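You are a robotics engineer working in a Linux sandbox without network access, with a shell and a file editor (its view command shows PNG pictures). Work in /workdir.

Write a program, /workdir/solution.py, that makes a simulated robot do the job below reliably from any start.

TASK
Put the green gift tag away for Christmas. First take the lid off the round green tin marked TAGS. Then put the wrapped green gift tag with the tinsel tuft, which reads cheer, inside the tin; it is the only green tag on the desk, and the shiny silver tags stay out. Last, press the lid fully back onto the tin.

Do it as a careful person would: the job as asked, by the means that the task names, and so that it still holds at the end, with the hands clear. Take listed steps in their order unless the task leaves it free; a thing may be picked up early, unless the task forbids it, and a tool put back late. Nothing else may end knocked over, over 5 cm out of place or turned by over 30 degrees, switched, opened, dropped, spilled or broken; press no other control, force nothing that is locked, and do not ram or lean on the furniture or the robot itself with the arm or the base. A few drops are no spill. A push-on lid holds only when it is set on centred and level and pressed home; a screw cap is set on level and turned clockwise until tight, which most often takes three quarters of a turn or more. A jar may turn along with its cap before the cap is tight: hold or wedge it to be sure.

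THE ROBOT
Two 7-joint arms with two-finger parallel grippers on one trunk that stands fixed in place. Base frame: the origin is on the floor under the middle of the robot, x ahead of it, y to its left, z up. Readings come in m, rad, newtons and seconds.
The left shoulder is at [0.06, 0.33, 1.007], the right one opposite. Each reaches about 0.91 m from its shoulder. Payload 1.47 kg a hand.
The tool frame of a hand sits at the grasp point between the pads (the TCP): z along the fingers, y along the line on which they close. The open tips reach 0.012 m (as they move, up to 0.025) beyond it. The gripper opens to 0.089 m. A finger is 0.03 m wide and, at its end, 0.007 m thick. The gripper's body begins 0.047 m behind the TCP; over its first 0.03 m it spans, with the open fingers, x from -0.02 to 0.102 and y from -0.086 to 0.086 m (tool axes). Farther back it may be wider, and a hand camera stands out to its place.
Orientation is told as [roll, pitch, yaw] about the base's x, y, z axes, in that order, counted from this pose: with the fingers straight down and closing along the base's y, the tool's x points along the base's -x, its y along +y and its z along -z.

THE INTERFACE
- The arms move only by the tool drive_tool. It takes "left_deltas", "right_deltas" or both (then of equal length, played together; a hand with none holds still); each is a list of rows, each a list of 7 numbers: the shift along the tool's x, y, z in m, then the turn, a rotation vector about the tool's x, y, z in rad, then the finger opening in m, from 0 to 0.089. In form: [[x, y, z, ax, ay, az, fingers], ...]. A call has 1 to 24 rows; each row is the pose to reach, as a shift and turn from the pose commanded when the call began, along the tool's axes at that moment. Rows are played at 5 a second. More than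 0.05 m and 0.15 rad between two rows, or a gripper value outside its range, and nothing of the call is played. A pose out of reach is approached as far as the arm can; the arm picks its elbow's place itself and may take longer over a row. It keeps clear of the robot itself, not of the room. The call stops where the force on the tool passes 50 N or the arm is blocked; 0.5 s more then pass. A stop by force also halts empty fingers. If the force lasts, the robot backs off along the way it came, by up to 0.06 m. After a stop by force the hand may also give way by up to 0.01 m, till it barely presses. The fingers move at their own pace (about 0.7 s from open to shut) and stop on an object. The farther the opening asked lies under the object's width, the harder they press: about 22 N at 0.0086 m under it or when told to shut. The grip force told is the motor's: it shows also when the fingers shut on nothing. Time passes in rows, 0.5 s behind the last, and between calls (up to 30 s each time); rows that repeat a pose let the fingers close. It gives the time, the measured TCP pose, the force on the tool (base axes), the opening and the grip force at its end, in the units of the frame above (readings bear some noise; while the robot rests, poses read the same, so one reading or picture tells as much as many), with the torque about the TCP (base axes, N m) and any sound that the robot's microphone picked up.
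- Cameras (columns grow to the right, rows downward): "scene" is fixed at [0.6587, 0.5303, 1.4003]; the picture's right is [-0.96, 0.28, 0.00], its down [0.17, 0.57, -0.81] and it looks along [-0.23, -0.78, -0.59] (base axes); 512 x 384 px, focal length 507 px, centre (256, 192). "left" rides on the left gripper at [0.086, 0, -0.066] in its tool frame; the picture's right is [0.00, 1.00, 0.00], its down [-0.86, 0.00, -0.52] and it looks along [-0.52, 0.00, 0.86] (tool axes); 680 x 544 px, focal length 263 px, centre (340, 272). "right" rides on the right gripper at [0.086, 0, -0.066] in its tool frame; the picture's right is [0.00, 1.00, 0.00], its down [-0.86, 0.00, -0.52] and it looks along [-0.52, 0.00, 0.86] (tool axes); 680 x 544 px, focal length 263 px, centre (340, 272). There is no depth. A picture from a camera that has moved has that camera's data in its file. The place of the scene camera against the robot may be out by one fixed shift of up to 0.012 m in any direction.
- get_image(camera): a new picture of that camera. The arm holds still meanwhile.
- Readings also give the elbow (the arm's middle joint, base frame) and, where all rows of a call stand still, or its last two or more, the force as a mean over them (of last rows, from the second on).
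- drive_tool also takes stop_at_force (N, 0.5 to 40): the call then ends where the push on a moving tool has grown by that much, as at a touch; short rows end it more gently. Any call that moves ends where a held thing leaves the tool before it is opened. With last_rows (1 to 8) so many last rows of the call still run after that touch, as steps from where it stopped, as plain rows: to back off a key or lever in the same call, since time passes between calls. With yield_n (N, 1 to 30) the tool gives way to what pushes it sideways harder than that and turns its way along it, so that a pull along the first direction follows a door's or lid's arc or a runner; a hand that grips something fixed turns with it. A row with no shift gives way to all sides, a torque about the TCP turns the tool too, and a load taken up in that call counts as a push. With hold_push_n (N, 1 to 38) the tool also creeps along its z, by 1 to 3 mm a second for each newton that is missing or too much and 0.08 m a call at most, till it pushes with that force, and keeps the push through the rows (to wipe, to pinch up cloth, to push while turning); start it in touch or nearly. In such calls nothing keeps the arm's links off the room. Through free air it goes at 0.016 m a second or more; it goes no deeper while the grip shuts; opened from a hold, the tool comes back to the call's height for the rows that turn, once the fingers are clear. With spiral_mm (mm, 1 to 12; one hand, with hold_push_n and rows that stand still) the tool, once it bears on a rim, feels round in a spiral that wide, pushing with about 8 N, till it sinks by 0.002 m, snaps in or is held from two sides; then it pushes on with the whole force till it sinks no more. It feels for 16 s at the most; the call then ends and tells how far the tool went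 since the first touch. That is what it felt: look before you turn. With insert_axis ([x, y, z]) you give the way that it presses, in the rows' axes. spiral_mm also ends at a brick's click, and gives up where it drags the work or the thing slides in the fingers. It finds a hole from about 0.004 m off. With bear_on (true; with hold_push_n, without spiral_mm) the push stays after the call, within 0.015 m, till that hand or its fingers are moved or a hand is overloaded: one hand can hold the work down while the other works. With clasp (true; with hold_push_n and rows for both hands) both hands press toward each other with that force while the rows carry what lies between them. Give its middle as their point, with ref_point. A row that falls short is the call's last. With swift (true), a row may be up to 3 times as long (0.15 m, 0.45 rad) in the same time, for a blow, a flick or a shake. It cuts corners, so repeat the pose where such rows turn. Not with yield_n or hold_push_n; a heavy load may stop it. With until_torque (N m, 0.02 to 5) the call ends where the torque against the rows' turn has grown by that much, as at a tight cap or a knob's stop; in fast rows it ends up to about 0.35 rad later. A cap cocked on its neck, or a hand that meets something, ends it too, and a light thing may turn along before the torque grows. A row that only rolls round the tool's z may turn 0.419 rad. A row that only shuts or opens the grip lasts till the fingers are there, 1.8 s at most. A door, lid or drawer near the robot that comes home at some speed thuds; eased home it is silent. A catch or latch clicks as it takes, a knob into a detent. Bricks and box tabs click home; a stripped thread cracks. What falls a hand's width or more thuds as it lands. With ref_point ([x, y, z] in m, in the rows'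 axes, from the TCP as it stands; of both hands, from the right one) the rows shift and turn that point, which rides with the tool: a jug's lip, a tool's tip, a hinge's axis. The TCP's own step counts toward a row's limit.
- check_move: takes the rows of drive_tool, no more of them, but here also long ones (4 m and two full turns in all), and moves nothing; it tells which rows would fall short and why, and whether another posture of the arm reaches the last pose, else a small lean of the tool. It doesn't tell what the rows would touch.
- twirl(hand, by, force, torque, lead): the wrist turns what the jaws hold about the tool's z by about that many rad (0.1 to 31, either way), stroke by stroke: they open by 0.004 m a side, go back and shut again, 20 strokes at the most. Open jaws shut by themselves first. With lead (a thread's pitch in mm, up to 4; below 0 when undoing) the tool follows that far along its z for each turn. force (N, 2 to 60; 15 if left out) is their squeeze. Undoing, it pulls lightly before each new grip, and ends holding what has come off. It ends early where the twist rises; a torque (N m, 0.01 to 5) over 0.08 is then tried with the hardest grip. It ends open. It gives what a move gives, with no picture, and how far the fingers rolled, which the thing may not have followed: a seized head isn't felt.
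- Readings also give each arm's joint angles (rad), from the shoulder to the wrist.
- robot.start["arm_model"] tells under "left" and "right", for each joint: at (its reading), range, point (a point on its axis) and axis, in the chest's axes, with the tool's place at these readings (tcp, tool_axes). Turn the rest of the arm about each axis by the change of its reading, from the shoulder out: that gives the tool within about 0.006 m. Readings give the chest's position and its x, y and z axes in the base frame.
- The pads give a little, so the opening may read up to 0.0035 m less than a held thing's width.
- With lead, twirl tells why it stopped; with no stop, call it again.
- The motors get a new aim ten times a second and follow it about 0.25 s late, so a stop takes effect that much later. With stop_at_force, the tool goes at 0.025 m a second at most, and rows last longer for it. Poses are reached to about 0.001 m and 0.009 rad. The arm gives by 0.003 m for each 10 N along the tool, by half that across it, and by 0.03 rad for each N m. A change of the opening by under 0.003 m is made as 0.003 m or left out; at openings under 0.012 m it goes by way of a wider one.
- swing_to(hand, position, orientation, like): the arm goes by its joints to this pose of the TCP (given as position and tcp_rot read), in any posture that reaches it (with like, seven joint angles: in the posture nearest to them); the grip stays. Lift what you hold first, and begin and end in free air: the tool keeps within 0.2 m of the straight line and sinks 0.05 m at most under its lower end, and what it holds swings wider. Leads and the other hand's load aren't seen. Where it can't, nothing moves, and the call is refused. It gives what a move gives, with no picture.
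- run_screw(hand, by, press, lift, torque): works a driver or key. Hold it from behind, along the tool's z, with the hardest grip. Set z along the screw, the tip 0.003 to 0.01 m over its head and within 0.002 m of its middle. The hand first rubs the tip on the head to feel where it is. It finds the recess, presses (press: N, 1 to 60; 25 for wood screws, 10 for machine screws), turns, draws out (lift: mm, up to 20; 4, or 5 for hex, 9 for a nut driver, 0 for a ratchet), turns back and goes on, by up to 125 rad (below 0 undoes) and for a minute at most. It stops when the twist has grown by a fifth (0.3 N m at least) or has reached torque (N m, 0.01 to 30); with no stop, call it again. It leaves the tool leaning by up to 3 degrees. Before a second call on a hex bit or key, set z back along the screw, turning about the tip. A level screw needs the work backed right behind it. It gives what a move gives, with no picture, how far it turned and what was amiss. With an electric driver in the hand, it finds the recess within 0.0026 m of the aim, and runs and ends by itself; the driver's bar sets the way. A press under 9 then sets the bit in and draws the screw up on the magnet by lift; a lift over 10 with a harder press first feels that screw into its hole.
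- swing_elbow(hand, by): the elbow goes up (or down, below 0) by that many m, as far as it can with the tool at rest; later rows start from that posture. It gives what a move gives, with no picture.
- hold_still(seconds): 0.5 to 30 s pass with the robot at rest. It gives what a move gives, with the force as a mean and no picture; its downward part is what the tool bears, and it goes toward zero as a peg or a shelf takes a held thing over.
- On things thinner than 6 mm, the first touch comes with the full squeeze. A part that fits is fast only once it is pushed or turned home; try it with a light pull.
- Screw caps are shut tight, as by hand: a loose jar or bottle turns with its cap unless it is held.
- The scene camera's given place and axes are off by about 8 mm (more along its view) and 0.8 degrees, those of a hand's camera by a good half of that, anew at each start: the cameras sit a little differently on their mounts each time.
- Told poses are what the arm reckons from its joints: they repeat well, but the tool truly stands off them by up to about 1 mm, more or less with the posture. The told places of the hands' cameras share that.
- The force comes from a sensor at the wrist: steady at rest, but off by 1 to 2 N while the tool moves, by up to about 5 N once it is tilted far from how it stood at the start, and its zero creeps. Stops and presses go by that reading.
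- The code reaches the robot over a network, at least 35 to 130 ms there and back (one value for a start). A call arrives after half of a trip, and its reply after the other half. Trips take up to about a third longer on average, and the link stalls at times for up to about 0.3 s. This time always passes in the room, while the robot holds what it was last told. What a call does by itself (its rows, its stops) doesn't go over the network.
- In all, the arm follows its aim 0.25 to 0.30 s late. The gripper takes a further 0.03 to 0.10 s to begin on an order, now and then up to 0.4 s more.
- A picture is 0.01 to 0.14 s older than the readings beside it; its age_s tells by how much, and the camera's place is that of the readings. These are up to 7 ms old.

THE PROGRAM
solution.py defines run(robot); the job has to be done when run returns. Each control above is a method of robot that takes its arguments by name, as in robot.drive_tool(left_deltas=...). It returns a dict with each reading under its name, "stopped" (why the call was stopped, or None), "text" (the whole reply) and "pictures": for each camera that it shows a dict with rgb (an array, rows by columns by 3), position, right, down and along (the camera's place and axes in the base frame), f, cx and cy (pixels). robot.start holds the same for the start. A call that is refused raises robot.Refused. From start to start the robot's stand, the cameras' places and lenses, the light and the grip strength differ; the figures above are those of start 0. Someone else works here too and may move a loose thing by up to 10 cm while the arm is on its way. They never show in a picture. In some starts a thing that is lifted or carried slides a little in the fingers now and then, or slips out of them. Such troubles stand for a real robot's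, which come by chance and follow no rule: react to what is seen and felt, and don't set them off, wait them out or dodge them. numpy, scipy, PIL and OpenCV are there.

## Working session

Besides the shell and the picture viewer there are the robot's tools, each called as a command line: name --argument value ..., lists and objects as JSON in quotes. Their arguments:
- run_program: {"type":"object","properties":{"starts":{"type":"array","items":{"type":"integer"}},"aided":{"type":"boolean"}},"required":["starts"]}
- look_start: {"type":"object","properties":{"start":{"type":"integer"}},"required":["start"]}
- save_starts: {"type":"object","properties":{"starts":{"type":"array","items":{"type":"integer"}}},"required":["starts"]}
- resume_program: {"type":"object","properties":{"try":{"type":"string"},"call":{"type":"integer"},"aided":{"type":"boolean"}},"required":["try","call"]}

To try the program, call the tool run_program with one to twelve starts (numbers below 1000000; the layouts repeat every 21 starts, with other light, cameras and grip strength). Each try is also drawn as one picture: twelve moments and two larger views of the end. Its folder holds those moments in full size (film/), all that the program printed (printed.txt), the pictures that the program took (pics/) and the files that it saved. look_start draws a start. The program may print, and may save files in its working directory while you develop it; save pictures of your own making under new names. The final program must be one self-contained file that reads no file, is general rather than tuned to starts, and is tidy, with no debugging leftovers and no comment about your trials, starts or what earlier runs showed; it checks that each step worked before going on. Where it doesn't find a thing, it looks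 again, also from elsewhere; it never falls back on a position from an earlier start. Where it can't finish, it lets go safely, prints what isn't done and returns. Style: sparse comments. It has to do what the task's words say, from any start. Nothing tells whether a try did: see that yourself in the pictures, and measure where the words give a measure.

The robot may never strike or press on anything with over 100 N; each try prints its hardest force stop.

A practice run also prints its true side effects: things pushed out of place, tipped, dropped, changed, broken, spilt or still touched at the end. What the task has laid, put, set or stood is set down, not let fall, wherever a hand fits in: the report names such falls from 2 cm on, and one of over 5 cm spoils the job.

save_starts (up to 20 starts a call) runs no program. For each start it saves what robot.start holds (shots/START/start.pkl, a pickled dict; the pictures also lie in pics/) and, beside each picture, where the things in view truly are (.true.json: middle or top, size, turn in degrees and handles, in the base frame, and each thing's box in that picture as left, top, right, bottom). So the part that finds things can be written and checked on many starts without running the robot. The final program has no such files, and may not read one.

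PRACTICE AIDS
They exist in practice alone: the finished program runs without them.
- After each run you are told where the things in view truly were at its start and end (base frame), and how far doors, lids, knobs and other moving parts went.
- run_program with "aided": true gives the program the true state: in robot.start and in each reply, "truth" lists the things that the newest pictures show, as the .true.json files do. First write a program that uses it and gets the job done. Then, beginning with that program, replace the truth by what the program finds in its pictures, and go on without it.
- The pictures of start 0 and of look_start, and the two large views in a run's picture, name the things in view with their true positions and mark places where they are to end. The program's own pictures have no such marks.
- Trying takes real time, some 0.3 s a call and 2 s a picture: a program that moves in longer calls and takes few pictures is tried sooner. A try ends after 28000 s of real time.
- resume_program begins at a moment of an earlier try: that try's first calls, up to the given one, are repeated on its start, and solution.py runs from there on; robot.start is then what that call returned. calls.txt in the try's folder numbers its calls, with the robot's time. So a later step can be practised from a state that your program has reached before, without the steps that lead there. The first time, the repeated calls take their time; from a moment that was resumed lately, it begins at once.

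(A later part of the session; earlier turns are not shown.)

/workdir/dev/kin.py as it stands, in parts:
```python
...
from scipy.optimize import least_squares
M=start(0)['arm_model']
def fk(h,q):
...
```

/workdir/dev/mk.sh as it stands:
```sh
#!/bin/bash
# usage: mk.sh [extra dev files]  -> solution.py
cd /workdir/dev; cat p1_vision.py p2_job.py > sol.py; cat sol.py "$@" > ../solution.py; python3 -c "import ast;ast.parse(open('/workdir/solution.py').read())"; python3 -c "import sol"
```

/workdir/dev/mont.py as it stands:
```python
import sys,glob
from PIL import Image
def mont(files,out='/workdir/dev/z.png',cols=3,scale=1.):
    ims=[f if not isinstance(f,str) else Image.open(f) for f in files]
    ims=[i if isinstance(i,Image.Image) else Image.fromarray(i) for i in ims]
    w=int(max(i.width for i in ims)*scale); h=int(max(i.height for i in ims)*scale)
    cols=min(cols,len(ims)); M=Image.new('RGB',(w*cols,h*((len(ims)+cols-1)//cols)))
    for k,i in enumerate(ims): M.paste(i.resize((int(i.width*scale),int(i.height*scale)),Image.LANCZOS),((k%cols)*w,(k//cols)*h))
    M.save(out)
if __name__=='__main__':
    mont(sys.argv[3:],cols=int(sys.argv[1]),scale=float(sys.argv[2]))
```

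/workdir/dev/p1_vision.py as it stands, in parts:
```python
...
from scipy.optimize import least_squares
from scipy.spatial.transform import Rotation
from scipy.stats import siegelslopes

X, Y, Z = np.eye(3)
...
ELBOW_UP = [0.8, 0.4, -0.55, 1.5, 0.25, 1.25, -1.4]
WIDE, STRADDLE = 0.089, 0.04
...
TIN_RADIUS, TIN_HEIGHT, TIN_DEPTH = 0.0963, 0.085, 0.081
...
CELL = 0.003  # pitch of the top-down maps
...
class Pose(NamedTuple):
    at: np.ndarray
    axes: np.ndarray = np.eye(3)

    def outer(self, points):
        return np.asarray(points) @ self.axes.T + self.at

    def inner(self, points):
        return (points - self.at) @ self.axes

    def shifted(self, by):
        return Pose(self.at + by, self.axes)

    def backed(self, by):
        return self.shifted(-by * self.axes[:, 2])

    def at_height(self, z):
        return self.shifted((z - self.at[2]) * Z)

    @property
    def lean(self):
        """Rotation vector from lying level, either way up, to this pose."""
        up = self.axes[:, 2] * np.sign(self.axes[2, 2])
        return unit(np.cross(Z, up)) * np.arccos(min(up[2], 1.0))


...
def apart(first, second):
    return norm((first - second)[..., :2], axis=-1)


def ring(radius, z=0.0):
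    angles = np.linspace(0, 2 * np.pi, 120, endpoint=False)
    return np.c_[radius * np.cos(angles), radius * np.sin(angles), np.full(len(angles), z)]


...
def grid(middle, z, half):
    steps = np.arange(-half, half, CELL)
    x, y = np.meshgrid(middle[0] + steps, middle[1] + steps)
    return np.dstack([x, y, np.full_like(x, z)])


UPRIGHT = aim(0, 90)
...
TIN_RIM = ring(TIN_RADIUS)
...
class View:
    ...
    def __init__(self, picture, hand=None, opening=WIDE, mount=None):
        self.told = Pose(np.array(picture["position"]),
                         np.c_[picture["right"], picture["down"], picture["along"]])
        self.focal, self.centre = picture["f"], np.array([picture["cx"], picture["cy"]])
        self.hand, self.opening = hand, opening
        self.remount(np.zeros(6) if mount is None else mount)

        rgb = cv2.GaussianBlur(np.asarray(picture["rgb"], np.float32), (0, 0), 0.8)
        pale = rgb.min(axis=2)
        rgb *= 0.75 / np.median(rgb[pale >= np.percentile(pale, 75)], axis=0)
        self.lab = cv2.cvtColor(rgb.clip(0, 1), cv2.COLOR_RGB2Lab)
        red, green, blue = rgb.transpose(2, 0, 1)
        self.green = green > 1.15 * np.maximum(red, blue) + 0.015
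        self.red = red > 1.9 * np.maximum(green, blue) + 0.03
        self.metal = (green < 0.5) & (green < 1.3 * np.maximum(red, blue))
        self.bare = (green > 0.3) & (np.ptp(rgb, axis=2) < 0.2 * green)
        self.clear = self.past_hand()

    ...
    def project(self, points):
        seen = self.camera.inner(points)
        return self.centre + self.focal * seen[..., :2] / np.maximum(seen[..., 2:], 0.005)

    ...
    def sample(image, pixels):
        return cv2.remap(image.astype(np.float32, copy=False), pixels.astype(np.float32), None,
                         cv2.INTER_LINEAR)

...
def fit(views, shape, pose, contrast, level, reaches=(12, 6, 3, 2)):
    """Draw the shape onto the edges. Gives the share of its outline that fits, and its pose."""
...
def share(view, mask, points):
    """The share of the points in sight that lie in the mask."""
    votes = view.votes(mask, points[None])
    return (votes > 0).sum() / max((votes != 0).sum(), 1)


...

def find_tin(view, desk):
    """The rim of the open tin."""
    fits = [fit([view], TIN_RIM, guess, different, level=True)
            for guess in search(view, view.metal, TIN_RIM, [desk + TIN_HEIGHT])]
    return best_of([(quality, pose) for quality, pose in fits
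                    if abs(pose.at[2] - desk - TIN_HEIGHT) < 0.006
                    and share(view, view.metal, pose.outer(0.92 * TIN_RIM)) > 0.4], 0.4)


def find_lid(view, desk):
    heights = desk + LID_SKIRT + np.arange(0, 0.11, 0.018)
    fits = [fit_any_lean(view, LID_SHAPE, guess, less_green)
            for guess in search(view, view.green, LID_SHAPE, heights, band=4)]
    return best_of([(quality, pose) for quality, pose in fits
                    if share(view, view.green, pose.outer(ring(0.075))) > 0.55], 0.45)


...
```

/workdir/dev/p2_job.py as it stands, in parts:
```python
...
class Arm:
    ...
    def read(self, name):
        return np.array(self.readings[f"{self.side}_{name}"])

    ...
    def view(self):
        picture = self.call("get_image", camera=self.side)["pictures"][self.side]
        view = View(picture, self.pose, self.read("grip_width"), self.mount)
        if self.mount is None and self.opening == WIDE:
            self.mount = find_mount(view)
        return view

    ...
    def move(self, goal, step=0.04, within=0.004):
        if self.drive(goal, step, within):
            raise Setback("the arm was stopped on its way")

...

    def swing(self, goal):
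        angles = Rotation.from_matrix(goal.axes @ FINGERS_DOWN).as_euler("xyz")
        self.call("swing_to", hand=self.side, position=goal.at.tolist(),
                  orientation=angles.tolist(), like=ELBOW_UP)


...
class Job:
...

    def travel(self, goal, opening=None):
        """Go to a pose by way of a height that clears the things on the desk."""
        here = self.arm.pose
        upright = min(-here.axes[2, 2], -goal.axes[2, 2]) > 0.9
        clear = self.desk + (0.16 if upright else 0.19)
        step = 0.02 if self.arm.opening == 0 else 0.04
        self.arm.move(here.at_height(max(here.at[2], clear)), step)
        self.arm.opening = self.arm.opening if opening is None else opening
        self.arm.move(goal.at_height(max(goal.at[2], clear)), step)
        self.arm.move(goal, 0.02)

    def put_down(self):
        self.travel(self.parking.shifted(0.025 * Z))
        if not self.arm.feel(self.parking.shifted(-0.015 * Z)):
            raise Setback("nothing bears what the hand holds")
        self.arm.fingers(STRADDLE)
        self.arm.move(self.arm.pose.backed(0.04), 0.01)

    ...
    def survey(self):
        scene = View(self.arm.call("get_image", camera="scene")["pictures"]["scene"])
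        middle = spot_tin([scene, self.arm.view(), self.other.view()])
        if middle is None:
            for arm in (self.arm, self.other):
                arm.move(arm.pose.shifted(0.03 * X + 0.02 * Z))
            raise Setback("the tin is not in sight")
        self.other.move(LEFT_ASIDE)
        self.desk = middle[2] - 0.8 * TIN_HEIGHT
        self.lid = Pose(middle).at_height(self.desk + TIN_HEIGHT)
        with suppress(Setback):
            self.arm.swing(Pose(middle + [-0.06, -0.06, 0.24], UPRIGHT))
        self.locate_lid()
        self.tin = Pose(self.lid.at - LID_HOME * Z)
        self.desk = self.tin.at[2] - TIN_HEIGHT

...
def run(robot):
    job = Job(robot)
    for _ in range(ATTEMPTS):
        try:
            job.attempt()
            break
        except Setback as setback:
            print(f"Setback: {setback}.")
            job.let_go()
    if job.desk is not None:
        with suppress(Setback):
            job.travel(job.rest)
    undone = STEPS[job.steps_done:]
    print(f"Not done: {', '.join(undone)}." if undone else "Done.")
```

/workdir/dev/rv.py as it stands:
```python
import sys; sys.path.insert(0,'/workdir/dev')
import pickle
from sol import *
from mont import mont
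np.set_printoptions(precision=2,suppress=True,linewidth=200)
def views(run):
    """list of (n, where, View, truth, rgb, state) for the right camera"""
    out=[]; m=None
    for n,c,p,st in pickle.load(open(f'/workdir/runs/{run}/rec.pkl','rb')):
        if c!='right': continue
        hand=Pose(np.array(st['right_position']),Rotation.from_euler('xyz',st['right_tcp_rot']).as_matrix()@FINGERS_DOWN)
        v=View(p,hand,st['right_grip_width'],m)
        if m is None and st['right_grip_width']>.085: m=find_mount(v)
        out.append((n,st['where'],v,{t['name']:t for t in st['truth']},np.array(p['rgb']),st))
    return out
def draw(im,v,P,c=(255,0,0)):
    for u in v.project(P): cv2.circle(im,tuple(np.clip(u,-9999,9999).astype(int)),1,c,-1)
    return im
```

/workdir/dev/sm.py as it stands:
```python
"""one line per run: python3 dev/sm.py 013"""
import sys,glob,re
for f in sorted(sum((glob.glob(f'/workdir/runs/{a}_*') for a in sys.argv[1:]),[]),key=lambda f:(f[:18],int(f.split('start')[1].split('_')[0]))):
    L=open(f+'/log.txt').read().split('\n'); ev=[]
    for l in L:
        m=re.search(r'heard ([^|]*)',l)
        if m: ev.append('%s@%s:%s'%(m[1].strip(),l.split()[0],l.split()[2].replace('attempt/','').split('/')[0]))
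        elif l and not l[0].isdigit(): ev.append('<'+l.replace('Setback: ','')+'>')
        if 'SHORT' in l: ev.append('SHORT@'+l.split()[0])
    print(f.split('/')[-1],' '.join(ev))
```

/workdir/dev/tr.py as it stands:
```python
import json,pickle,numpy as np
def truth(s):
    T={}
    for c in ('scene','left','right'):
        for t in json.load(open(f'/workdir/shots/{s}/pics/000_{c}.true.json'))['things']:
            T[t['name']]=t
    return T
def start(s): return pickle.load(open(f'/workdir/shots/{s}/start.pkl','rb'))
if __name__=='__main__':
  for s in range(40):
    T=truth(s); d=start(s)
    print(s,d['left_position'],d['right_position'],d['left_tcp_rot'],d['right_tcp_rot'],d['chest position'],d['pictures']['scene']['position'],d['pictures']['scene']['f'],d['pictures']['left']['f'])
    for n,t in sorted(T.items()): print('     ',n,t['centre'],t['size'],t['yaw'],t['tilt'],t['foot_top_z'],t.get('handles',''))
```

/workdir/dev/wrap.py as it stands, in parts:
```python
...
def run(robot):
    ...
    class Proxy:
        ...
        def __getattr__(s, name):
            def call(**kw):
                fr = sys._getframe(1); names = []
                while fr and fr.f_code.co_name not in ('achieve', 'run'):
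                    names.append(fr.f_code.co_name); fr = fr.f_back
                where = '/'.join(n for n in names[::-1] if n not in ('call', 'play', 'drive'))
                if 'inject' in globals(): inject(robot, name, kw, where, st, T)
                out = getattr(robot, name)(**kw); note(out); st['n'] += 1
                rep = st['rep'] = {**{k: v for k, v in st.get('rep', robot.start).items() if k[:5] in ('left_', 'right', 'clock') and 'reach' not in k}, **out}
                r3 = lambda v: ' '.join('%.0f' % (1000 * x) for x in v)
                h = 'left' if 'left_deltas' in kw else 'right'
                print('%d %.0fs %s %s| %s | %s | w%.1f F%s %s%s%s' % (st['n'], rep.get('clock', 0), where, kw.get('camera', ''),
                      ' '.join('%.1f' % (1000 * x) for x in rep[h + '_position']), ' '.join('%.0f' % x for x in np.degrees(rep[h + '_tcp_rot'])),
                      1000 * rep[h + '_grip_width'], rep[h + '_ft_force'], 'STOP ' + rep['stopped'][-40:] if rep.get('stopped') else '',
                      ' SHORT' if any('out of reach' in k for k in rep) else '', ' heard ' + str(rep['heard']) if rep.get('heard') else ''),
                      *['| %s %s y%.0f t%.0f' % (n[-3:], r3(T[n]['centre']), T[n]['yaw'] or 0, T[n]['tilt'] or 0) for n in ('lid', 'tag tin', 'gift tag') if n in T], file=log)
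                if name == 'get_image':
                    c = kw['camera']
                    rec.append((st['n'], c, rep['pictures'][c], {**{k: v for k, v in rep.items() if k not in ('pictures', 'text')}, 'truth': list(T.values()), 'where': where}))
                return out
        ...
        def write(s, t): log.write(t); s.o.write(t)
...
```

View /workdir/dev/z.png

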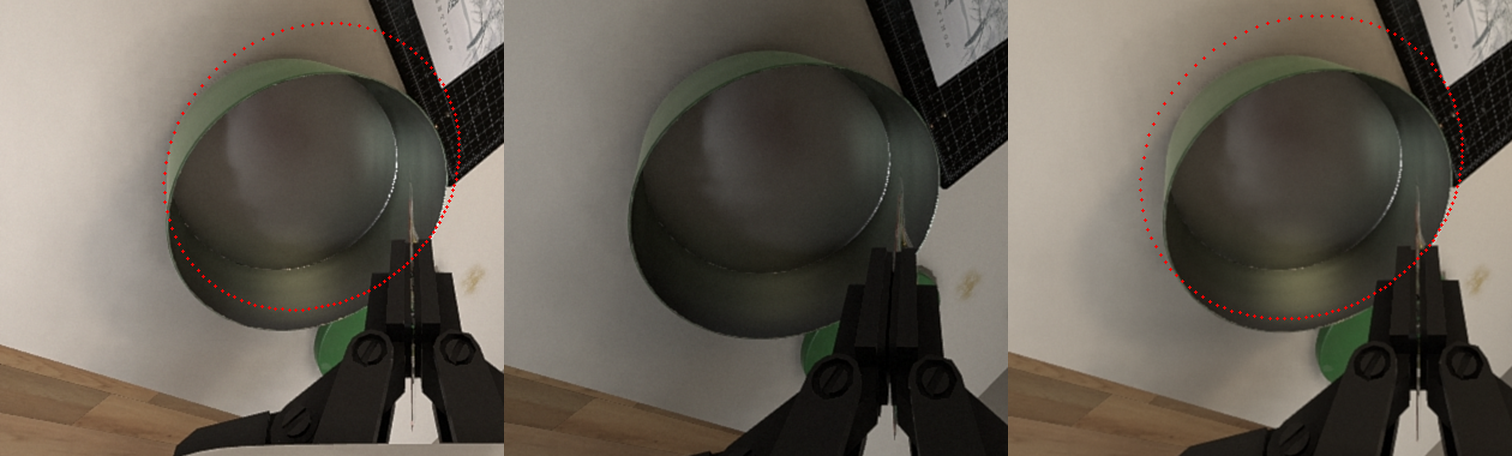

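```bash
cd /workdir && cat > dev/ed.py <<'E'
class F:
    def __init__(s,p): s.p='/workdir/dev/'+p; s.s=open(s.p).read()
    def __enter__(s): return s
    def __exit__(s,t,*a):
        if t is None: open(s.p,'w').write(s.s)
    def cut(s,a,b,new):
        assert s.s.count(a)==1,(a,s.s.count(a)); i=s.s.index(a); j=s.s.index(b,i) if b else len(s.s); s.s=s.s[:i]+new+s.s[j:]
    def rep(s,a,b):
        assert s.s.count(a)==1,(a,s.s.count(a)); s.s=s.s.replace(a,b)
E
cd dev && python3 - <<'E'
from ed import F
with F('p1_vision.py') as f:
    f.cut("def find_tin(view, desk):","def find_lid",'''def find_tin(view, desk):
    """The rim of the open tin: at its height, the circle that most edges run along."""
    cells = grid(view.camera.at, desk + TIN_HEIGHT, 0.36)
    light = view.sample(np.where(view.clear, view.lab[..., 0], np.nan), view.project(cells))
    down, across = np.gradient(light)
    slope = np.nan_to_num(across + 1j * down)
    offsets = grid(np.zeros(2), 0, 35.5 * CELL)[..., :2] @ [1, 1j] + CELL * (0.5 + 0.5j)
    circle = np.exp(-((abs(offsets) - TIN_RADIUS) / CELL) ** 2 - 2j * np.angle(offsets))
    score = fftconvolve(slope ** 2 / (abs(slope) ** 2 + 4), circle, mode="same").real
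    guess = Pose(cells.reshape(-1, 3)[score.argmax()])
    quality, pose = fit([view], TIN_RIM, guess, different, level=True, reaches=(6, 3, 2))
    is_open = share(view, view.green, pose.outer(ring(0.075))) < 0.5
    return pose if quality > 0.35 and is_open and abs(pose.at - guess.at)[2] < 0.006 else None


''')
    f.rep("        self.metal = (green < 0.5) & (green < 1.3 * np.maximum(red, blue))\n","")
    f.rep("from scipy.stats import siegelslopes\n","")
    f.rep("from scipy.spatial","from scipy.signal import fftconvolve\nfrom scipy.spatial")
with F('wrap.py') as f:
    f.rep("                      *['| %s %s","                      '| q', *['%.1f' % x for x in rep['right_joint angles']],\n                      *['| %s %s")
import tr; print(tr.start(0)['arm_model']['right']['range'])
E
./mk.sh wrap.py; cat > t.py <<'E'
from rv import *
import glob,sol,time
from multiprocessing import Pool
def one(f):
    r=f.split('/')[-1]; out=[]; Q=[]
    of=sol.fit
    def fit2(*a,**k):
        x=of(*a,**k); Q.append(x[0]); return x
    sol.fit=fit2
    for n,w,v,T,im,st in views(r)[1:22]:
        p=find_tin(v,.759); c=np.r_[T['tag tin']['centre'][:2],.844]
        op=apart(np.array(T['lid']['centre']),c)>.2
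        out.append((w[8:40]+(' open' if op else ' SHUT'),Q[-1],None if p is None else (p.at-c)*1000))
    sol.fit=of
    return out
E={}
for o in Pool(4).map(one,sorted(glob.glob('/workdir/runs/013_*'))):
    for k,q,e in o: E.setdefault(k,[]).append((q,e))
for k,L in E.items():
    e=np.array([x[1] for x in L if x[1] is not None]); q=np.array([x[0] for x in L])
    print(k,len(e),'/',len(L),'q %.2f %.2f'%(q.min(),q.max()),*((e.mean(0),abs(e).max(0)) if len(e) else ()))
E
nproc; time python3 t.py
```

```text
[[-3.05433, 3.05433], [-2.02458, 2.05949], [-3.05433, 3.05433], [-0.05236, 3.15905], [-3.05433, 3.05433], [-1.65806, 3.10669], [-3.05433, 3.05433]]
2
survey/locate_lid/locate/look_at SHUT 0 / 12 q 0.52 1.00
locate_lid/locate/look_at/view SHUT 0 / 12 q 0.73 1.00
open_tin/lift_lid/choose_parking SHUT 0 / 12 q 0.02 0.17
open_tin/lift_lid/touch_lid/view SHUT 0 / 12 q 0.48 0.87
store_tag/tag_is_in/locate_tin/l open 31 / 31 q 0.77 0.93 [-0.04 -0.07 -0.05] [1.52 2.01 1.58]
store_tag/tag_is_in/view open 31 / 31 q 0.78 0.93 [ 0.06 -0.29  0.05] [1.28 1.91 1.28]
store_tag/locate_tag/locate/look open 33 / 33 q 0.78 0.94 [ 0.18  1.34 -0.08] [2.95 6.26 3.99]
store_tag/lay_tag/view open 12 / 12 q 0.52 0.62 [1.25 0.62 1.43] [2.52 2.25 2.42]
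seat_lid/locate_lid/locate/look_ open 0 / 10 q 0.07 0.14
seat_lid/lift_lid/touch_lid/view open 0 / 10 q 0.00 0.09
seat_lid/view SHUT 0 / 9 q 0.04 0.13
seat_lid/locate_lid/locate/look_ SHUT 0 / 9 q 0.70 1.00
press_lid/touch_lid/view SHUT 0 / 9 q 0.57 0.84
press_lid/locate_lid/locate/look SHUT 0 / 8 q 0.89 0.99
locate_lid/locate/look_at/view open 1 / 12 q 0.03 0.89 [-0.61  0.44  0.04] [0.61 0.44 0.04]
real	0m14.142s
user	0m25.712s
sys	0m1.560s
```

```bash
cd /workdir/dev && python3 - <<'E'
from ed import F
with F('p2_job.py') as f:
    f.cut("    def travel(self","    def put_down",'''    def travel(self, goal, opening=0):
        """Go to a pose by way of a height that clears the things on the desk."""
        here = self.arm.pose
        upright = min(-here.axes[2, 2], -goal.axes[2, 2]) > 0.9
        clear = self.desk + (0.16 if upright else 0.19)
        above, step = goal.at_least(clear), 0.04 if opening else 0.02
        self.arm.move(here.at_least(clear), step)
        self.arm.opening = opening
        if opening:
            with suppress(Setback):
                self.arm.move(above)
            if self.arm.is_twisted():
                self.swing_over(goal)
        self.arm.move(above, step)
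        self.arm.move(goal, 0.02)

    def swing_over(self, goal):
        self.arm.move(self.arm.pose.at_least(self.desk + 0.28))
        self.arm.swing(goal.at_least(self.desk + 0.28))

''')
    f.rep("    def swing(self, goal):",'''    def is_twisted(self):
        return abs(self.read("joint angles") - ELBOW_UP)[[0, 2]].max() > 1.4

    def swing(self, goal):''')
    f.rep("self.arm.swing(Pose(middle + [-0.06, -0.06, 0.24], UPRIGHT))","self.swing_over(Pose(middle - [0.06, 0.06, 0], UPRIGHT))")
    f.rep("job.travel(job.rest)","job.travel(job.rest, WIDE)")
with F('p1_vision.py') as f:
    f.rep("    @property\n    def lean","    def at_least(self, z):\n        return self.at_height(max(z, self.at[2]))\n\n    @property\n    def lean")
E
./mk.sh wrap.py
```

```text
(no output)
```

run_program --starts '[6,26,32,33,34,35,36,37,38,39,40,41]' --aided true

```text
start 6: the program ran to its end; ended at 142 s after 97 calls; force stops 0; side effects: none; picture: runs/014_start6/film.png
truly, at the start (base frame, m): tag tin middle [0.62, -0.15, 0.801], turned -90.0 degrees; gift tag middle [0.6, 0.09, 0.833], turned -90.0 degrees; lid middle [0.62, -0.15, 0.847], turned -90.0 degrees; pearl beads jar middle [0.6, 0.09, 0.792], turned -90.0 degrees
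truly, at the end (base frame, m): tag tin middle [0.621, -0.151, 0.801], turned -90.0 degrees; gift tag middle [0.645, -0.163, 0.768], turned -116.0 degrees; lid middle [0.621, -0.151, 0.847], turned -89.0 degrees
truly, parts that move: cover of the winter card turns from 0 (shut) to 170 (open) degrees: -0 at the start, -0 to -0 on the way, -0 at the end
Done.

start 26: the program ran to its end; ended at 138 s after 96 calls; force stops 0; side effects: none; picture: runs/014_start26/film.png
truly, at the start (base frame, m): tag tin middle [0.62, -0.1, 0.801], turned -90.0 degrees; gift tag middle [0.6, 0.14, 0.833], turned -90.0 degrees; pearl beads jar middle [0.6, 0.14, 0.792], turned -90.0 degrees; lid middle [0.62, -0.1, 0.847], turned -90.0 degrees
truly, at the end (base frame, m): tag tin middle [0.62, -0.1, 0.801], turned -90.0 degrees; gift tag middle [0.645, -0.106, 0.768], turned -116.0 degrees; lid middle [0.62, -0.1, 0.847], turned -89.0 degrees
truly, parts that move: cover of the winter card turns from 0 (shut) to 170 (open) degrees: -0 at the start, -0 to -0 on the way, -0 at the end
Done.

start 32: the program ran to its end; ended at 130 s after 96 calls; force stops 0; side effects: none; picture: runs/014_start32/film.png
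truly, at the start (base frame, m): tag tin middle [0.62, -0.1, 0.801], turned -90.0 degrees; gift tag middle [0.6, 0.14, 0.833], turned -90.0 degrees; lid middle [0.62, -0.1, 0.847], turned -90.0 degrees; pearl beads jar middle [0.6, 0.14, 0.792], turned -90.0 degrees
truly, at the end (base frame, m): tag tin middle [0.621, -0.1, 0.801], turned -90.0 degrees; gift tag middle [0.646, -0.111, 0.768], turned -118.0 degrees; lid middle [0.621, -0.1, 0.847], turned -89.0 degrees
truly, parts that move: cover of the winter card turns from 0 (shut) to 170 (open) degrees: -0 at the start, -0 to -0 on the way, -0 at the end
Done.

start 33: the program ran to its end; ended at 133 s after 95 calls; force stops 0; side effects: none; picture: runs/014_start33/film.png
truly, at the start (base frame, m): tag tin middle [0.62, -0.1, 0.801], turned -90.0 degrees; gift tag middle [0.6, 0.14, 0.833], turned -90.0 degrees; lid middle [0.62, -0.1, 0.847], turned -90.0 degrees; pearl beads jar middle [0.6, 0.14, 0.792], turned -90.0 degrees
truly, at the end (base frame, m): tag tin middle [0.621, -0.101, 0.801], turned -90.0 degrees; gift tag middle [0.645, -0.11, 0.768], turned -118.0 degrees; lid middle [0.621, -0.101, 0.847], turned -91.0 degrees
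truly, parts that move: cover of the winter card turns from 0 (shut) to 170 (open) degrees: -0 at the start, -0 to -0 on the way, -0 at the end
Done.

start 34: the program ran to its end; ended at 131 s after 94 calls; force stops 0; side effects: none; picture: runs/014_start34/film.png
truly, at the start (base frame, m): tag tin middle [0.62, -0.1, 0.801], turned -90.0 degrees; gift tag middle [0.6, 0.14, 0.833], turned -90.0 degrees; lid middle [0.62, -0.1, 0.847], turned -90.0 degrees; jar lid middle [0.6, 0.14, 0.822], turned -90.0 degrees; pearl beads jar middle [0.6, 0.14, 0.792], turned -90.0 degrees
truly, at the end (base frame, m): tag tin middle [0.62, -0.101, 0.801], turned -90.0 degrees; gift tag middle [0.644, -0.112, 0.768], turned -118.0 degrees; lid middle [0.62, -0.101, 0.847], turned -89.0 degrees
truly, parts that move: cover of the winter card turns from 0 (shut) to 170 (open) degrees: -0 at the start, -0 to -0 on the way, -0 at the end
Done.

start 35: the program ran to its end; ended at 136 s after 95 calls; force stops 0; side effects: none; picture: runs/014_start35/film.png
truly, at the start (base frame, m): tag tin middle [0.62, -0.1, 0.801], turned -90.0 degrees; gift tag middle [0.6, 0.14, 0.833], turned -90.0 degrees; pearl beads jar middle [0.6, 0.14, 0.792], turned -90.0 degrees; lid middle [0.62, -0.1, 0.847], turned -90.0 degrees
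truly, at the end (base frame, m): tag tin middle [0.62, -0.1, 0.801], turned -90.0 degrees; gift tag middle [0.644, -0.111, 0.768], turned -120.0 degrees; lid middle [0.62, -0.101, 0.848], turned -90.0 degrees
truly, parts that move: cover of the winter card turns from 0 (shut) to 170 (open) degrees: -0 at the start, -0 to -0 on the way, -0 at the end
Done.

start 36: the program ran to its end; ended at 137 s after 96 calls; force stops 0; side effects: none; picture: runs/014_start36/film.png
truly, at the start (base frame, m): tag tin middle [0.62, -0.1, 0.801], turned -90.0 degrees; gift tag middle [0.6, 0.14, 0.833], turned -90.0 degrees; lid middle [0.62, -0.1, 0.847], turned -90.0 degrees; pearl beads jar middle [0.6, 0.14, 0.792], turned -90.0 degrees
truly, at the end (base frame, m): tag tin middle [0.619, -0.101, 0.801], turned -90.0 degrees; gift tag middle [0.643, -0.111, 0.768], turned -119.0 degrees; lid middle [0.619, -0.101, 0.847], turned -89.0 degrees
truly, parts that move: cover of the winter card turns from 0 (shut) to 170 (open) degrees: -0 at the start, -0 to -0 on the way, -0 at the end
Done.

start 37: the program ran to its end; ended at 129 s after 92 calls; force stops 0; side effects: none; picture: runs/014_start37/film.png
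truly, at the start (base frame, m): tag tin middle [0.62, -0.1, 0.801], turned -90.0 degrees; gift tag middle [0.6, 0.14, 0.833], turned -90.0 degrees; lid middle [0.62, -0.1, 0.847], turned -90.0 degrees; pearl beads jar middle [0.6, 0.14, 0.792], turned -90.0 degrees
truly, at the end (base frame, m): tag tin middle [0.62, -0.1, 0.801], turned -90.0 degrees; gift tag middle [0.644, -0.111, 0.768], turned -118.0 degrees; lid middle [0.62, -0.1, 0.847], turned -90.0 degrees
truly, parts that move: cover of the winter card turns from 0 (shut) to 170 (open) degrees: -0 at the start, -0 to -0 on the way, -0 at the end
Done.

start 38: the program ran to its end; ended at 131 s after 93 calls; force stops 0; side effects: none; picture: runs/014_start38/film.png
truly, at the start (base frame, m): tag tin middle [0.62, -0.1, 0.801], turned -90.0 degrees; gift tag middle [0.6, 0.14, 0.833], turned -90.0 degrees; lid middle [0.62, -0.1, 0.847], turned -90.0 degrees; pearl beads jar middle [0.6, 0.14, 0.792], turned -90.0 degrees
truly, at the end (base frame, m): tag tin middle [0.621, -0.101, 0.801], turned -90.0 degrees; gift tag middle [0.645, -0.11, 0.768], turned -118.0 degrees; lid middle [0.621, -0.101, 0.848], turned -90.0 degrees
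truly, parts that move: cover of the winter card turns from 0 (shut) to 170 (open) degrees: -0 at the start, -0 to -0 on the way, -0 at the end
Done.

start 39: the program ran to its end; ended at 136 s after 93 calls; force stops 0; side effects: none; picture: runs/014_start39/film.png
truly, at the start (base frame, m): tag tin middle [0.62, -0.1, 0.801], turned -90.0 degrees; gift tag middle [0.6, 0.14, 0.833], turned -90.0 degrees; pearl beads jar middle [0.6, 0.14, 0.792], turned -90.0 degrees; lid middle [0.62, -0.1, 0.847], turned -90.0 degrees
truly, at the end (base frame, m): tag tin middle [0.618, -0.101, 0.801], turned -90.0 degrees; gift tag middle [0.642, -0.111, 0.768], turned -119.0 degrees; lid middle [0.618, -0.101, 0.847], turned -90.0 degrees
truly, parts that move: cover of the winter card turns from 0 (shut) to 170 (open) degrees: -0 at the start, -0 to -0 on the way, -0 at the end
Done.

start 40: the program ran to its end; ended at 134 s after 94 calls; force stops 0; side effects: none; picture: runs/014_start40/film.png
truly, at the start (base frame, m): tag tin middle [0.62, -0.1, 0.801], turned -90.0 degrees; gift tag middle [0.6, 0.14, 0.833], turned -90.0 degrees; lid middle [0.62, -0.1, 0.847], turned -90.0 degrees; pearl beads jar middle [0.6, 0.14, 0.792], turned -90.0 degrees
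truly, at the end (base frame, m): tag tin middle [0.621, -0.101, 0.801], turned -90.0 degrees; gift tag middle [0.645, -0.113, 0.768], turned -118.0 degrees; lid middle [0.621, -0.101, 0.847], turned -89.0 degrees; jar lid middle [0.6, 0.14, 0.822], turned -90.0 degrees
truly, parts that move: cover of the winter card turns from 0 (shut) to 170 (open) degrees: -0 at the start, -0 to -0 on the way, -0 at the end
Done.

start 41: the program ran to its end; ended at 135 s after 93 calls; force stops 0; side effects: none; picture: runs/014_start41/film.png
truly, at the start (base frame, m): tag tin middle [0.62, -0.1, 0.801], turned -90.0 degrees; gift tag middle [0.6, 0.14, 0.833], turned -90.0 degrees; lid middle [0.62, -0.1, 0.847], turned -90.0 degrees; pearl beads jar middle [0.6, 0.14, 0.792], turned -90.0 degrees
truly, at the end (base frame, m): tag tin middle [0.621, -0.1, 0.801], turned -90.0 degrees; gift tag middle [0.645, -0.111, 0.768], turned -120.0 degrees; lid middle [0.621, -0.1, 0.847], turned -90.0 degrees
truly, parts that move: cover of the winter card turns from 0 (shut) to 170 (open) degrees: -0 at the start, -0 to -0 on the way, -0 at the end
Done.
```

```bash
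cd /workdir && python3 dev/sm.py 014; for s in 6 26 34; do grep -h "lift_tag/\(travel\|move\)" runs/014_start$s/log.txt | cut -d'|' -f2,3,5; done
```

```text
014_start6 pop@20:open_tin snap@78:seat_lid <Done.>
014_start26 pop@20:open_tin snap@78:seat_lid <Done.>
014_start32 pop@20:open_tin snap@76:seat_lid <Done.>
014_start33 pop@19:open_tin snap@74:seat_lid <Done.>
014_start34 pop@19:open_tin snap@75:seat_lid <Done.>
014_start35 pop@20:open_tin snap@78:seat_lid <Done.>
014_start36 pop@20:open_tin snap@76:seat_lid <Done.>
014_start37 pop@19:open_tin snap@73:seat_lid <Done.>
014_start38 pop@19:open_tin snap@76:seat_lid <Done.>
014_start39 pop@20:open_tin snap@75:seat_lid <Done.>
014_start40 pop@20:open_tin snap@76:seat_lid <Done.>
014_start41 pop@20:open_tin snap@74:seat_lid <Done.>
 497.0 126.0 947.7 | 87 -0 -90 | q 1.5 0.5 -0.5 2.0 -1.8 1.1 1.0 
 497.5 126.1 836.1 | 87 -0 -89 | q 1.5 0.8 -0.4 1.9 -1.8 1.1 1.2 
 547.8 126.1 884.1 | 87 -0 -90 | q 1.4 0.8 -0.5 1.8 -1.8 1.0 1.1 
 496.9 177.4 947.5 | 87 0 -90 | q 2.0 1.0 -1.2 1.8 -1.2 0.6 0.8 
 497.9 175.5 837.0 | 87 0 -90 | q 1.9 1.2 -1.0 1.7 -1.2 0.6 1.0 
 547.8 174.5 884.7 | 87 -0 -91 | q 1.8 1.2 -1.1 1.7 -1.2 0.5 0.9 
 497.7 176.2 947.9 | 87 -0 -90 | q 1.9 0.8 -0.9 1.8 -1.4 0.8 0.9 
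 496.8 174.6 836.5 | 87 0 -90 | q 1.8 1.1 -0.8 1.7 -1.4 0.8 1.1 
 547.4 175.5 883.8 | 87 0 -90 | q 1.7 1.0 -0.9 1.7 -1.5 0.7 1.0 
```

```bash
cd /workdir && dev/mk.sh && cp solution.py dev/v1_good.py
```

```text
(no output)
```

run_program --starts '[100,101,102,103,104,105,106,107,108,109,110,111]'

```text
start 100: the program ran to its end; ended at 134 s after 93 calls; force stops 0; side effects: none; picture: runs/015_start100/film.png
truly, at the start (base frame, m): tag tin middle [0.62, -0.1, 0.801], turned -90.0 degrees; gift tag middle [0.6, 0.14, 0.833], turned -90.0 degrees; pearl beads jar middle [0.6, 0.14, 0.792], turned -90.0 degrees; lid middle [0.62, -0.1, 0.847], turned -90.0 degrees
truly, at the end (base frame, m): tag tin middle [0.621, -0.101, 0.801], turned -90.0 degrees; gift tag middle [0.645, -0.113, 0.768], turned -118.0 degrees; lid middle [0.621, -0.101, 0.847], turned -90.0 degrees
truly, parts that move: cover of the winter card turns from 0 (shut) to 170 (open) degrees: -0 at the start, -0 to -0 on the way, -0 at the end
Done.

start 101: the program ran to its end; ended at 130 s after 92 calls; force stops 0; side effects: none; picture: runs/015_start101/film.png
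truly, at the start (base frame, m): tag tin middle [0.62, -0.1, 0.801], turned -90.0 degrees; gift tag middle [0.6, 0.14, 0.833], turned -90.0 degrees; pearl beads jar middle [0.6, 0.14, 0.792], turned -90.0 degrees; lid middle [0.62, -0.1, 0.847], turned -90.0 degrees
truly, at the end (base frame, m): tag tin middle [0.621, -0.101, 0.801], turned -90.0 degrees; gift tag middle [0.645, -0.11, 0.768], turned -119.0 degrees; lid middle [0.621, -0.101, 0.847], turned -90.0 degrees
truly, parts that move: cover of the winter card turns from 0 (shut) to 170 (open) degrees: -0 at the start, -0 to -0 on the way, -0 at the end
Done.

start 102: the program ran to its end; ended at 141 s after 98 calls; force stops 0; side effects: none; picture: runs/015_start102/film.png
truly, at the start (base frame, m): tag tin middle [0.62, -0.1, 0.801], turned -90.0 degrees; gift tag middle [0.6, 0.14, 0.833], turned -90.0 degrees; lid middle [0.62, -0.1, 0.847], turned -90.0 degrees; jar lid middle [0.6, 0.14, 0.822], turned -90.0 degrees; pearl beads jar middle [0.6, 0.14, 0.792], turned -90.0 degrees
truly, at the end (base frame, m): tag tin middle [0.621, -0.1, 0.801], turned -90.0 degrees; gift tag middle [0.645, -0.108, 0.768], turned -117.0 degrees; lid middle [0.621, -0.1, 0.847], turned -90.0 degrees
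truly, parts that move: cover of the winter card turns from 0 (shut) to 170 (open) degrees: -0 at the start, -0 to -0 on the way, -0 at the end
Done.

start 103: the program ran to its end; ended at 131 s after 96 calls; force stops 0; side effects: none; picture: runs/015_start103/film.png
truly, at the start (base frame, m): tag tin middle [0.62, -0.1, 0.801], turned -90.0 degrees; gift tag middle [0.6, 0.14, 0.833], turned -90.0 degrees; lid middle [0.62, -0.1, 0.847], turned -90.0 degrees; pearl beads jar middle [0.6, 0.14, 0.792], turned -90.0 degrees
truly, at the end (base frame, m): tag tin middle [0.621, -0.101, 0.801], turned -90.0 degrees; gift tag middle [0.645, -0.112, 0.768], turned -118.0 degrees; lid middle [0.621, -0.101, 0.848], turned -89.0 degrees
truly, parts that move: cover of the winter card turns from 0 (shut) to 170 (open) degrees: -0 at the start, -0 to -0 on the way, -0 at the end
Done.

start 104: the program ran to its end; ended at 206 s after 154 calls; force stops 0; side effects: none; picture: runs/015_start104/film.png
truly, at the start (base frame, m): tag tin middle [0.62, -0.1, 0.801], turned -90.0 degrees; gift tag middle [0.6, 0.14, 0.833], turned -90.0 degrees; lid middle [0.62, -0.1, 0.847], turned -90.0 degrees; pearl beads jar middle [0.6, 0.14, 0.792], turned -90.0 degrees
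truly, at the end (base frame, m): tag tin middle [0.62, -0.1, 0.801], turned -90.0 degrees; gift tag middle [0.645, -0.107, 0.768], turned -116.0 degrees; lid middle [0.596, -0.228, 0.826], turned -91.0 degrees
truly, parts that move: cover of the winter card turns from 0 (shut) to 170 (open) degrees: -0 at the start, -0 to -0 on the way, -0 at the end; press cover plate turns from 0 (shut) to 108 (open) degrees: 0 at the start, 0 to 0 on the way, 0 at the end; press bed slides from 0 (shut) to 250 (open) mm: 0 at the start, 0 to 0 on the way, 0 at the end
Setback: the fingers are empty.
Setback: the lid is no longer where it was.
Setback: the lid is no longer where it was.
Setback: the lid is no longer where it was.
Setback: the lid is no longer where it was.
Setback: the lid is no longer where it was.
Setback: the lid is no longer where it was.
Setback: the lid is no longer where it was.
Not done: press the lid back on.

start 105: the program ran to its end; ended at 142 s after 100 calls; force stops 0; side effects: none; picture: runs/015_start105/film.png
truly, at the start (base frame, m): tag tin middle [0.62, -0.15, 0.801], turned -90.0 degrees; gift tag middle [0.6, 0.09, 0.833], turned -90.0 degrees; pearl beads jar middle [0.6, 0.09, 0.792], turned -90.0 degrees; lid middle [0.62, -0.15, 0.847], turned -90.0 degrees
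truly, at the end (base frame, m): tag tin middle [0.621, -0.151, 0.801], turned -90.0 degrees; gift tag middle [0.645, -0.16, 0.768], turned -118.0 degrees; lid middle [0.621, -0.151, 0.847], turned -90.0 degrees
truly, parts that move: cover of the winter card turns from 0 (shut) to 170 (open) degrees: -0 at the start, -0 to -0 on the way, -0 at the end
Setback: the fingers are empty.
Done.

start 106: the program ran to its end; ended at 134 s after 95 calls; force stops 0; side effects: none; picture: runs/015_start106/film.png
truly, at the start (base frame, m): tag tin middle [0.57, -0.05, 0.801], turned -90.0 degrees; gift tag middle [0.55, 0.19, 0.833], turned -90.0 degrees; lid middle [0.57, -0.05, 0.847], turned -90.0 degrees; pearl beads jar middle [0.55, 0.19, 0.792], turned -90.0 degrees; paper sheet middle [0.731, 0.305, 0.761], its own corners [[0.71, 0.432, 0.759], [0.606, 0.338, 0.759], [0.752, 0.178, 0.762], [0.855, 0.272, 0.762]], 100% lying open; paper sheet middle [0.734, 0.31, 0.761], its own corners [[0.71, 0.436, 0.759], [0.609, 0.34, 0.759], [0.757, 0.183, 0.762], [0.858, 0.279, 0.762]], 100% lying open
truly, at the end (base frame, m): tag tin middle [0.569, -0.05, 0.801], turned -90.0 degrees; gift tag middle [0.594, -0.062, 0.768], turned -117.0 degrees; lid middle [0.569, -0.05, 0.847], turned -92.0 degrees; jar lid middle [0.55, 0.19, 0.822], turned -90.0 degrees; pearl beads jar middle [0.55, 0.19, 0.792], turned -90.0 degrees
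truly, parts that move: cover of the winter card turns from 0 (shut) to 170 (open) degrees: -0 at the start, -0 to -0 on the way, -0 at the end
Done.

start 107: the program ran to its end; ended at 129 s after 94 calls; force stops 0; side effects: none; picture: runs/015_start107/film.png
truly, at the start (base frame, m): tag tin middle [0.62, -0.1, 0.801], turned -90.0 degrees; gift tag middle [0.6, 0.14, 0.833], turned -90.0 degrees; lid middle [0.62, -0.1, 0.847], turned -90.0 degrees; pearl beads jar middle [0.6, 0.14, 0.792], turned -90.0 degrees
truly, at the end (base frame, m): tag tin middle [0.621, -0.1, 0.801], turned -90.0 degrees; gift tag middle [0.645, -0.107, 0.768], turned -116.0 degrees; lid middle [0.621, -0.1, 0.847], turned -89.0 degrees
truly, parts that move: cover of the winter card turns from 0 (shut) to 170 (open) degrees: -0 at the start, -0 to -0 on the way, -0 at the end
Done.

start 108: the program ran to its end; ended at 134 s after 93 calls; force stops 0; side effects: none; picture: runs/015_start108/film.png
truly, at the start (base frame, m): tag tin middle [0.62, -0.15, 0.801], turned -90.0 degrees; gift tag middle [0.6, 0.09, 0.833], turned -90.0 degrees; lid middle [0.62, -0.15, 0.847], turned -90.0 degrees; pearl beads jar middle [0.6, 0.09, 0.792], turned -90.0 degrees
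truly, at the end (base frame, m): tag tin middle [0.62, -0.15, 0.801], turned -90.0 degrees; gift tag middle [0.644, -0.162, 0.768], turned -119.0 degrees; lid middle [0.62, -0.15, 0.847], turned -90.0 degrees
truly, parts that move: cover of the winter card turns from 0 (shut) to 170 (open) degrees: -0 at the start, -0 to -0 on the way, -0 at the end
Done.

start 109: the program ran to its end; ended at 126 s after 95 calls; force stops 0; side effects: none; picture: runs/015_start109/film.png
truly, at the start (base frame, m): tag tin middle [0.57, -0.05, 0.801], turned -90.0 degrees; gift tag middle [0.55, 0.19, 0.833], turned -90.0 degrees; lid middle [0.57, -0.05, 0.847], turned -90.0 degrees; pearl beads jar middle [0.55, 0.19, 0.792], turned -90.0 degrees
truly, at the end (base frame, m): tag tin middle [0.57, -0.05, 0.801], turned -90.0 degrees; gift tag middle [0.594, -0.062, 0.768], turned -117.0 degrees; lid middle [0.57, -0.05, 0.848], turned -91.0 degrees; jar lid middle [0.55, 0.19, 0.822], turned -90.0 degrees; pearl beads jar middle [0.55, 0.19, 0.792], turned -90.0 degrees
truly, parts that move: cover of the winter card turns from 0 (shut) to 170 (open) degrees: -0 at the start, -0 to -0 on the way, -0 at the end
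Setback: the fingers are empty.
Done.

start 110: the program ran to its end; ended at 137 s after 96 calls; force stops 0; side effects: none; picture: runs/015_start110/film.png
truly, at the start (base frame, m): tag tin middle [0.62, -0.1, 0.801], turned -90.0 degrees; gift tag middle [0.6, 0.14, 0.833], turned -90.0 degrees; jar lid middle [0.6, 0.14, 0.822], turned -90.0 degrees; lid middle [0.62, -0.1, 0.847], turned -90.0 degrees; pearl beads jar middle [0.6, 0.14, 0.792], turned -90.0 degrees
truly, at the end (base frame, m): tag tin middle [0.62, -0.101, 0.801], turned -90.0 degrees; gift tag middle [0.644, -0.112, 0.768], turned -120.0 degrees; lid middle [0.62, -0.101, 0.847], turned -90.0 degrees
truly, parts that move: cover of the winter card turns from 0 (shut) to 170 (open) degrees: -0 at the start, -0 to -0 on the way, -0 at the end
Done.

start 111: the program ran to its end; ended at 130 s after 92 calls; force stops 0; side effects: none; picture: runs/015_start111/film.png
truly, at the start (base frame, m): tag tin middle [0.62, -0.15, 0.801], turned -90.0 degrees; gift tag middle [0.6, 0.09, 0.833], turned -90.0 degrees; lid middle [0.62, -0.15, 0.847], turned -90.0 degrees; pearl beads jar middle [0.6, 0.09, 0.792], turned -90.0 degrees
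truly, at the end (base frame, m): tag tin middle [0.619, -0.149, 0.801], turned -90.0 degrees; gift tag middle [0.643, -0.159, 0.768], turned -120.0 degrees; lid middle [0.619, -0.149, 0.847], turned -90.0 degrees
truly, parts that move: cover of the winter card turns from 0 (shut) to 170 (open) degrees: -0 at the start, -0 to -0 on the way, -0 at the end
Done.
```

```bash
cd /workdir && ls runs/015_start104/pics | grep png | tr '\n' ' '; python3 dev/mont.py 3 0.7 $(ls runs/015_start104/pics/*.png | tail -6)
```

```text
000_left.png 000_right.png 000_scene.png 001_scene.png 002_right.png 003_left.png 008_right.png 010_right.png 011_scene.png 013_right.png 016_right.png 036_right.png 037_right.png 038_right.png 040_right.png 051_right.png 066_right.png 067_right.png 071_right.png 075_right.png 091_right.png 094_right.png 097_right.png 099_right.png 101_right.png 102_scene.png 104_right.png 107_right.png 114_right.png 115_scene.png 117_right.png 120_right.png 125_right.png 126_scene.png 128_right.png 131_right.png 136_right.png 137_scene.png 139_right.png 142_right.png 147_right.png 148_scene.png 150_right.png 153_right.png 158_right.png 159_scene.png 161_right.png 164_right.png 169_right.png 170_scene.png 172_right.png 175_right.png 
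```

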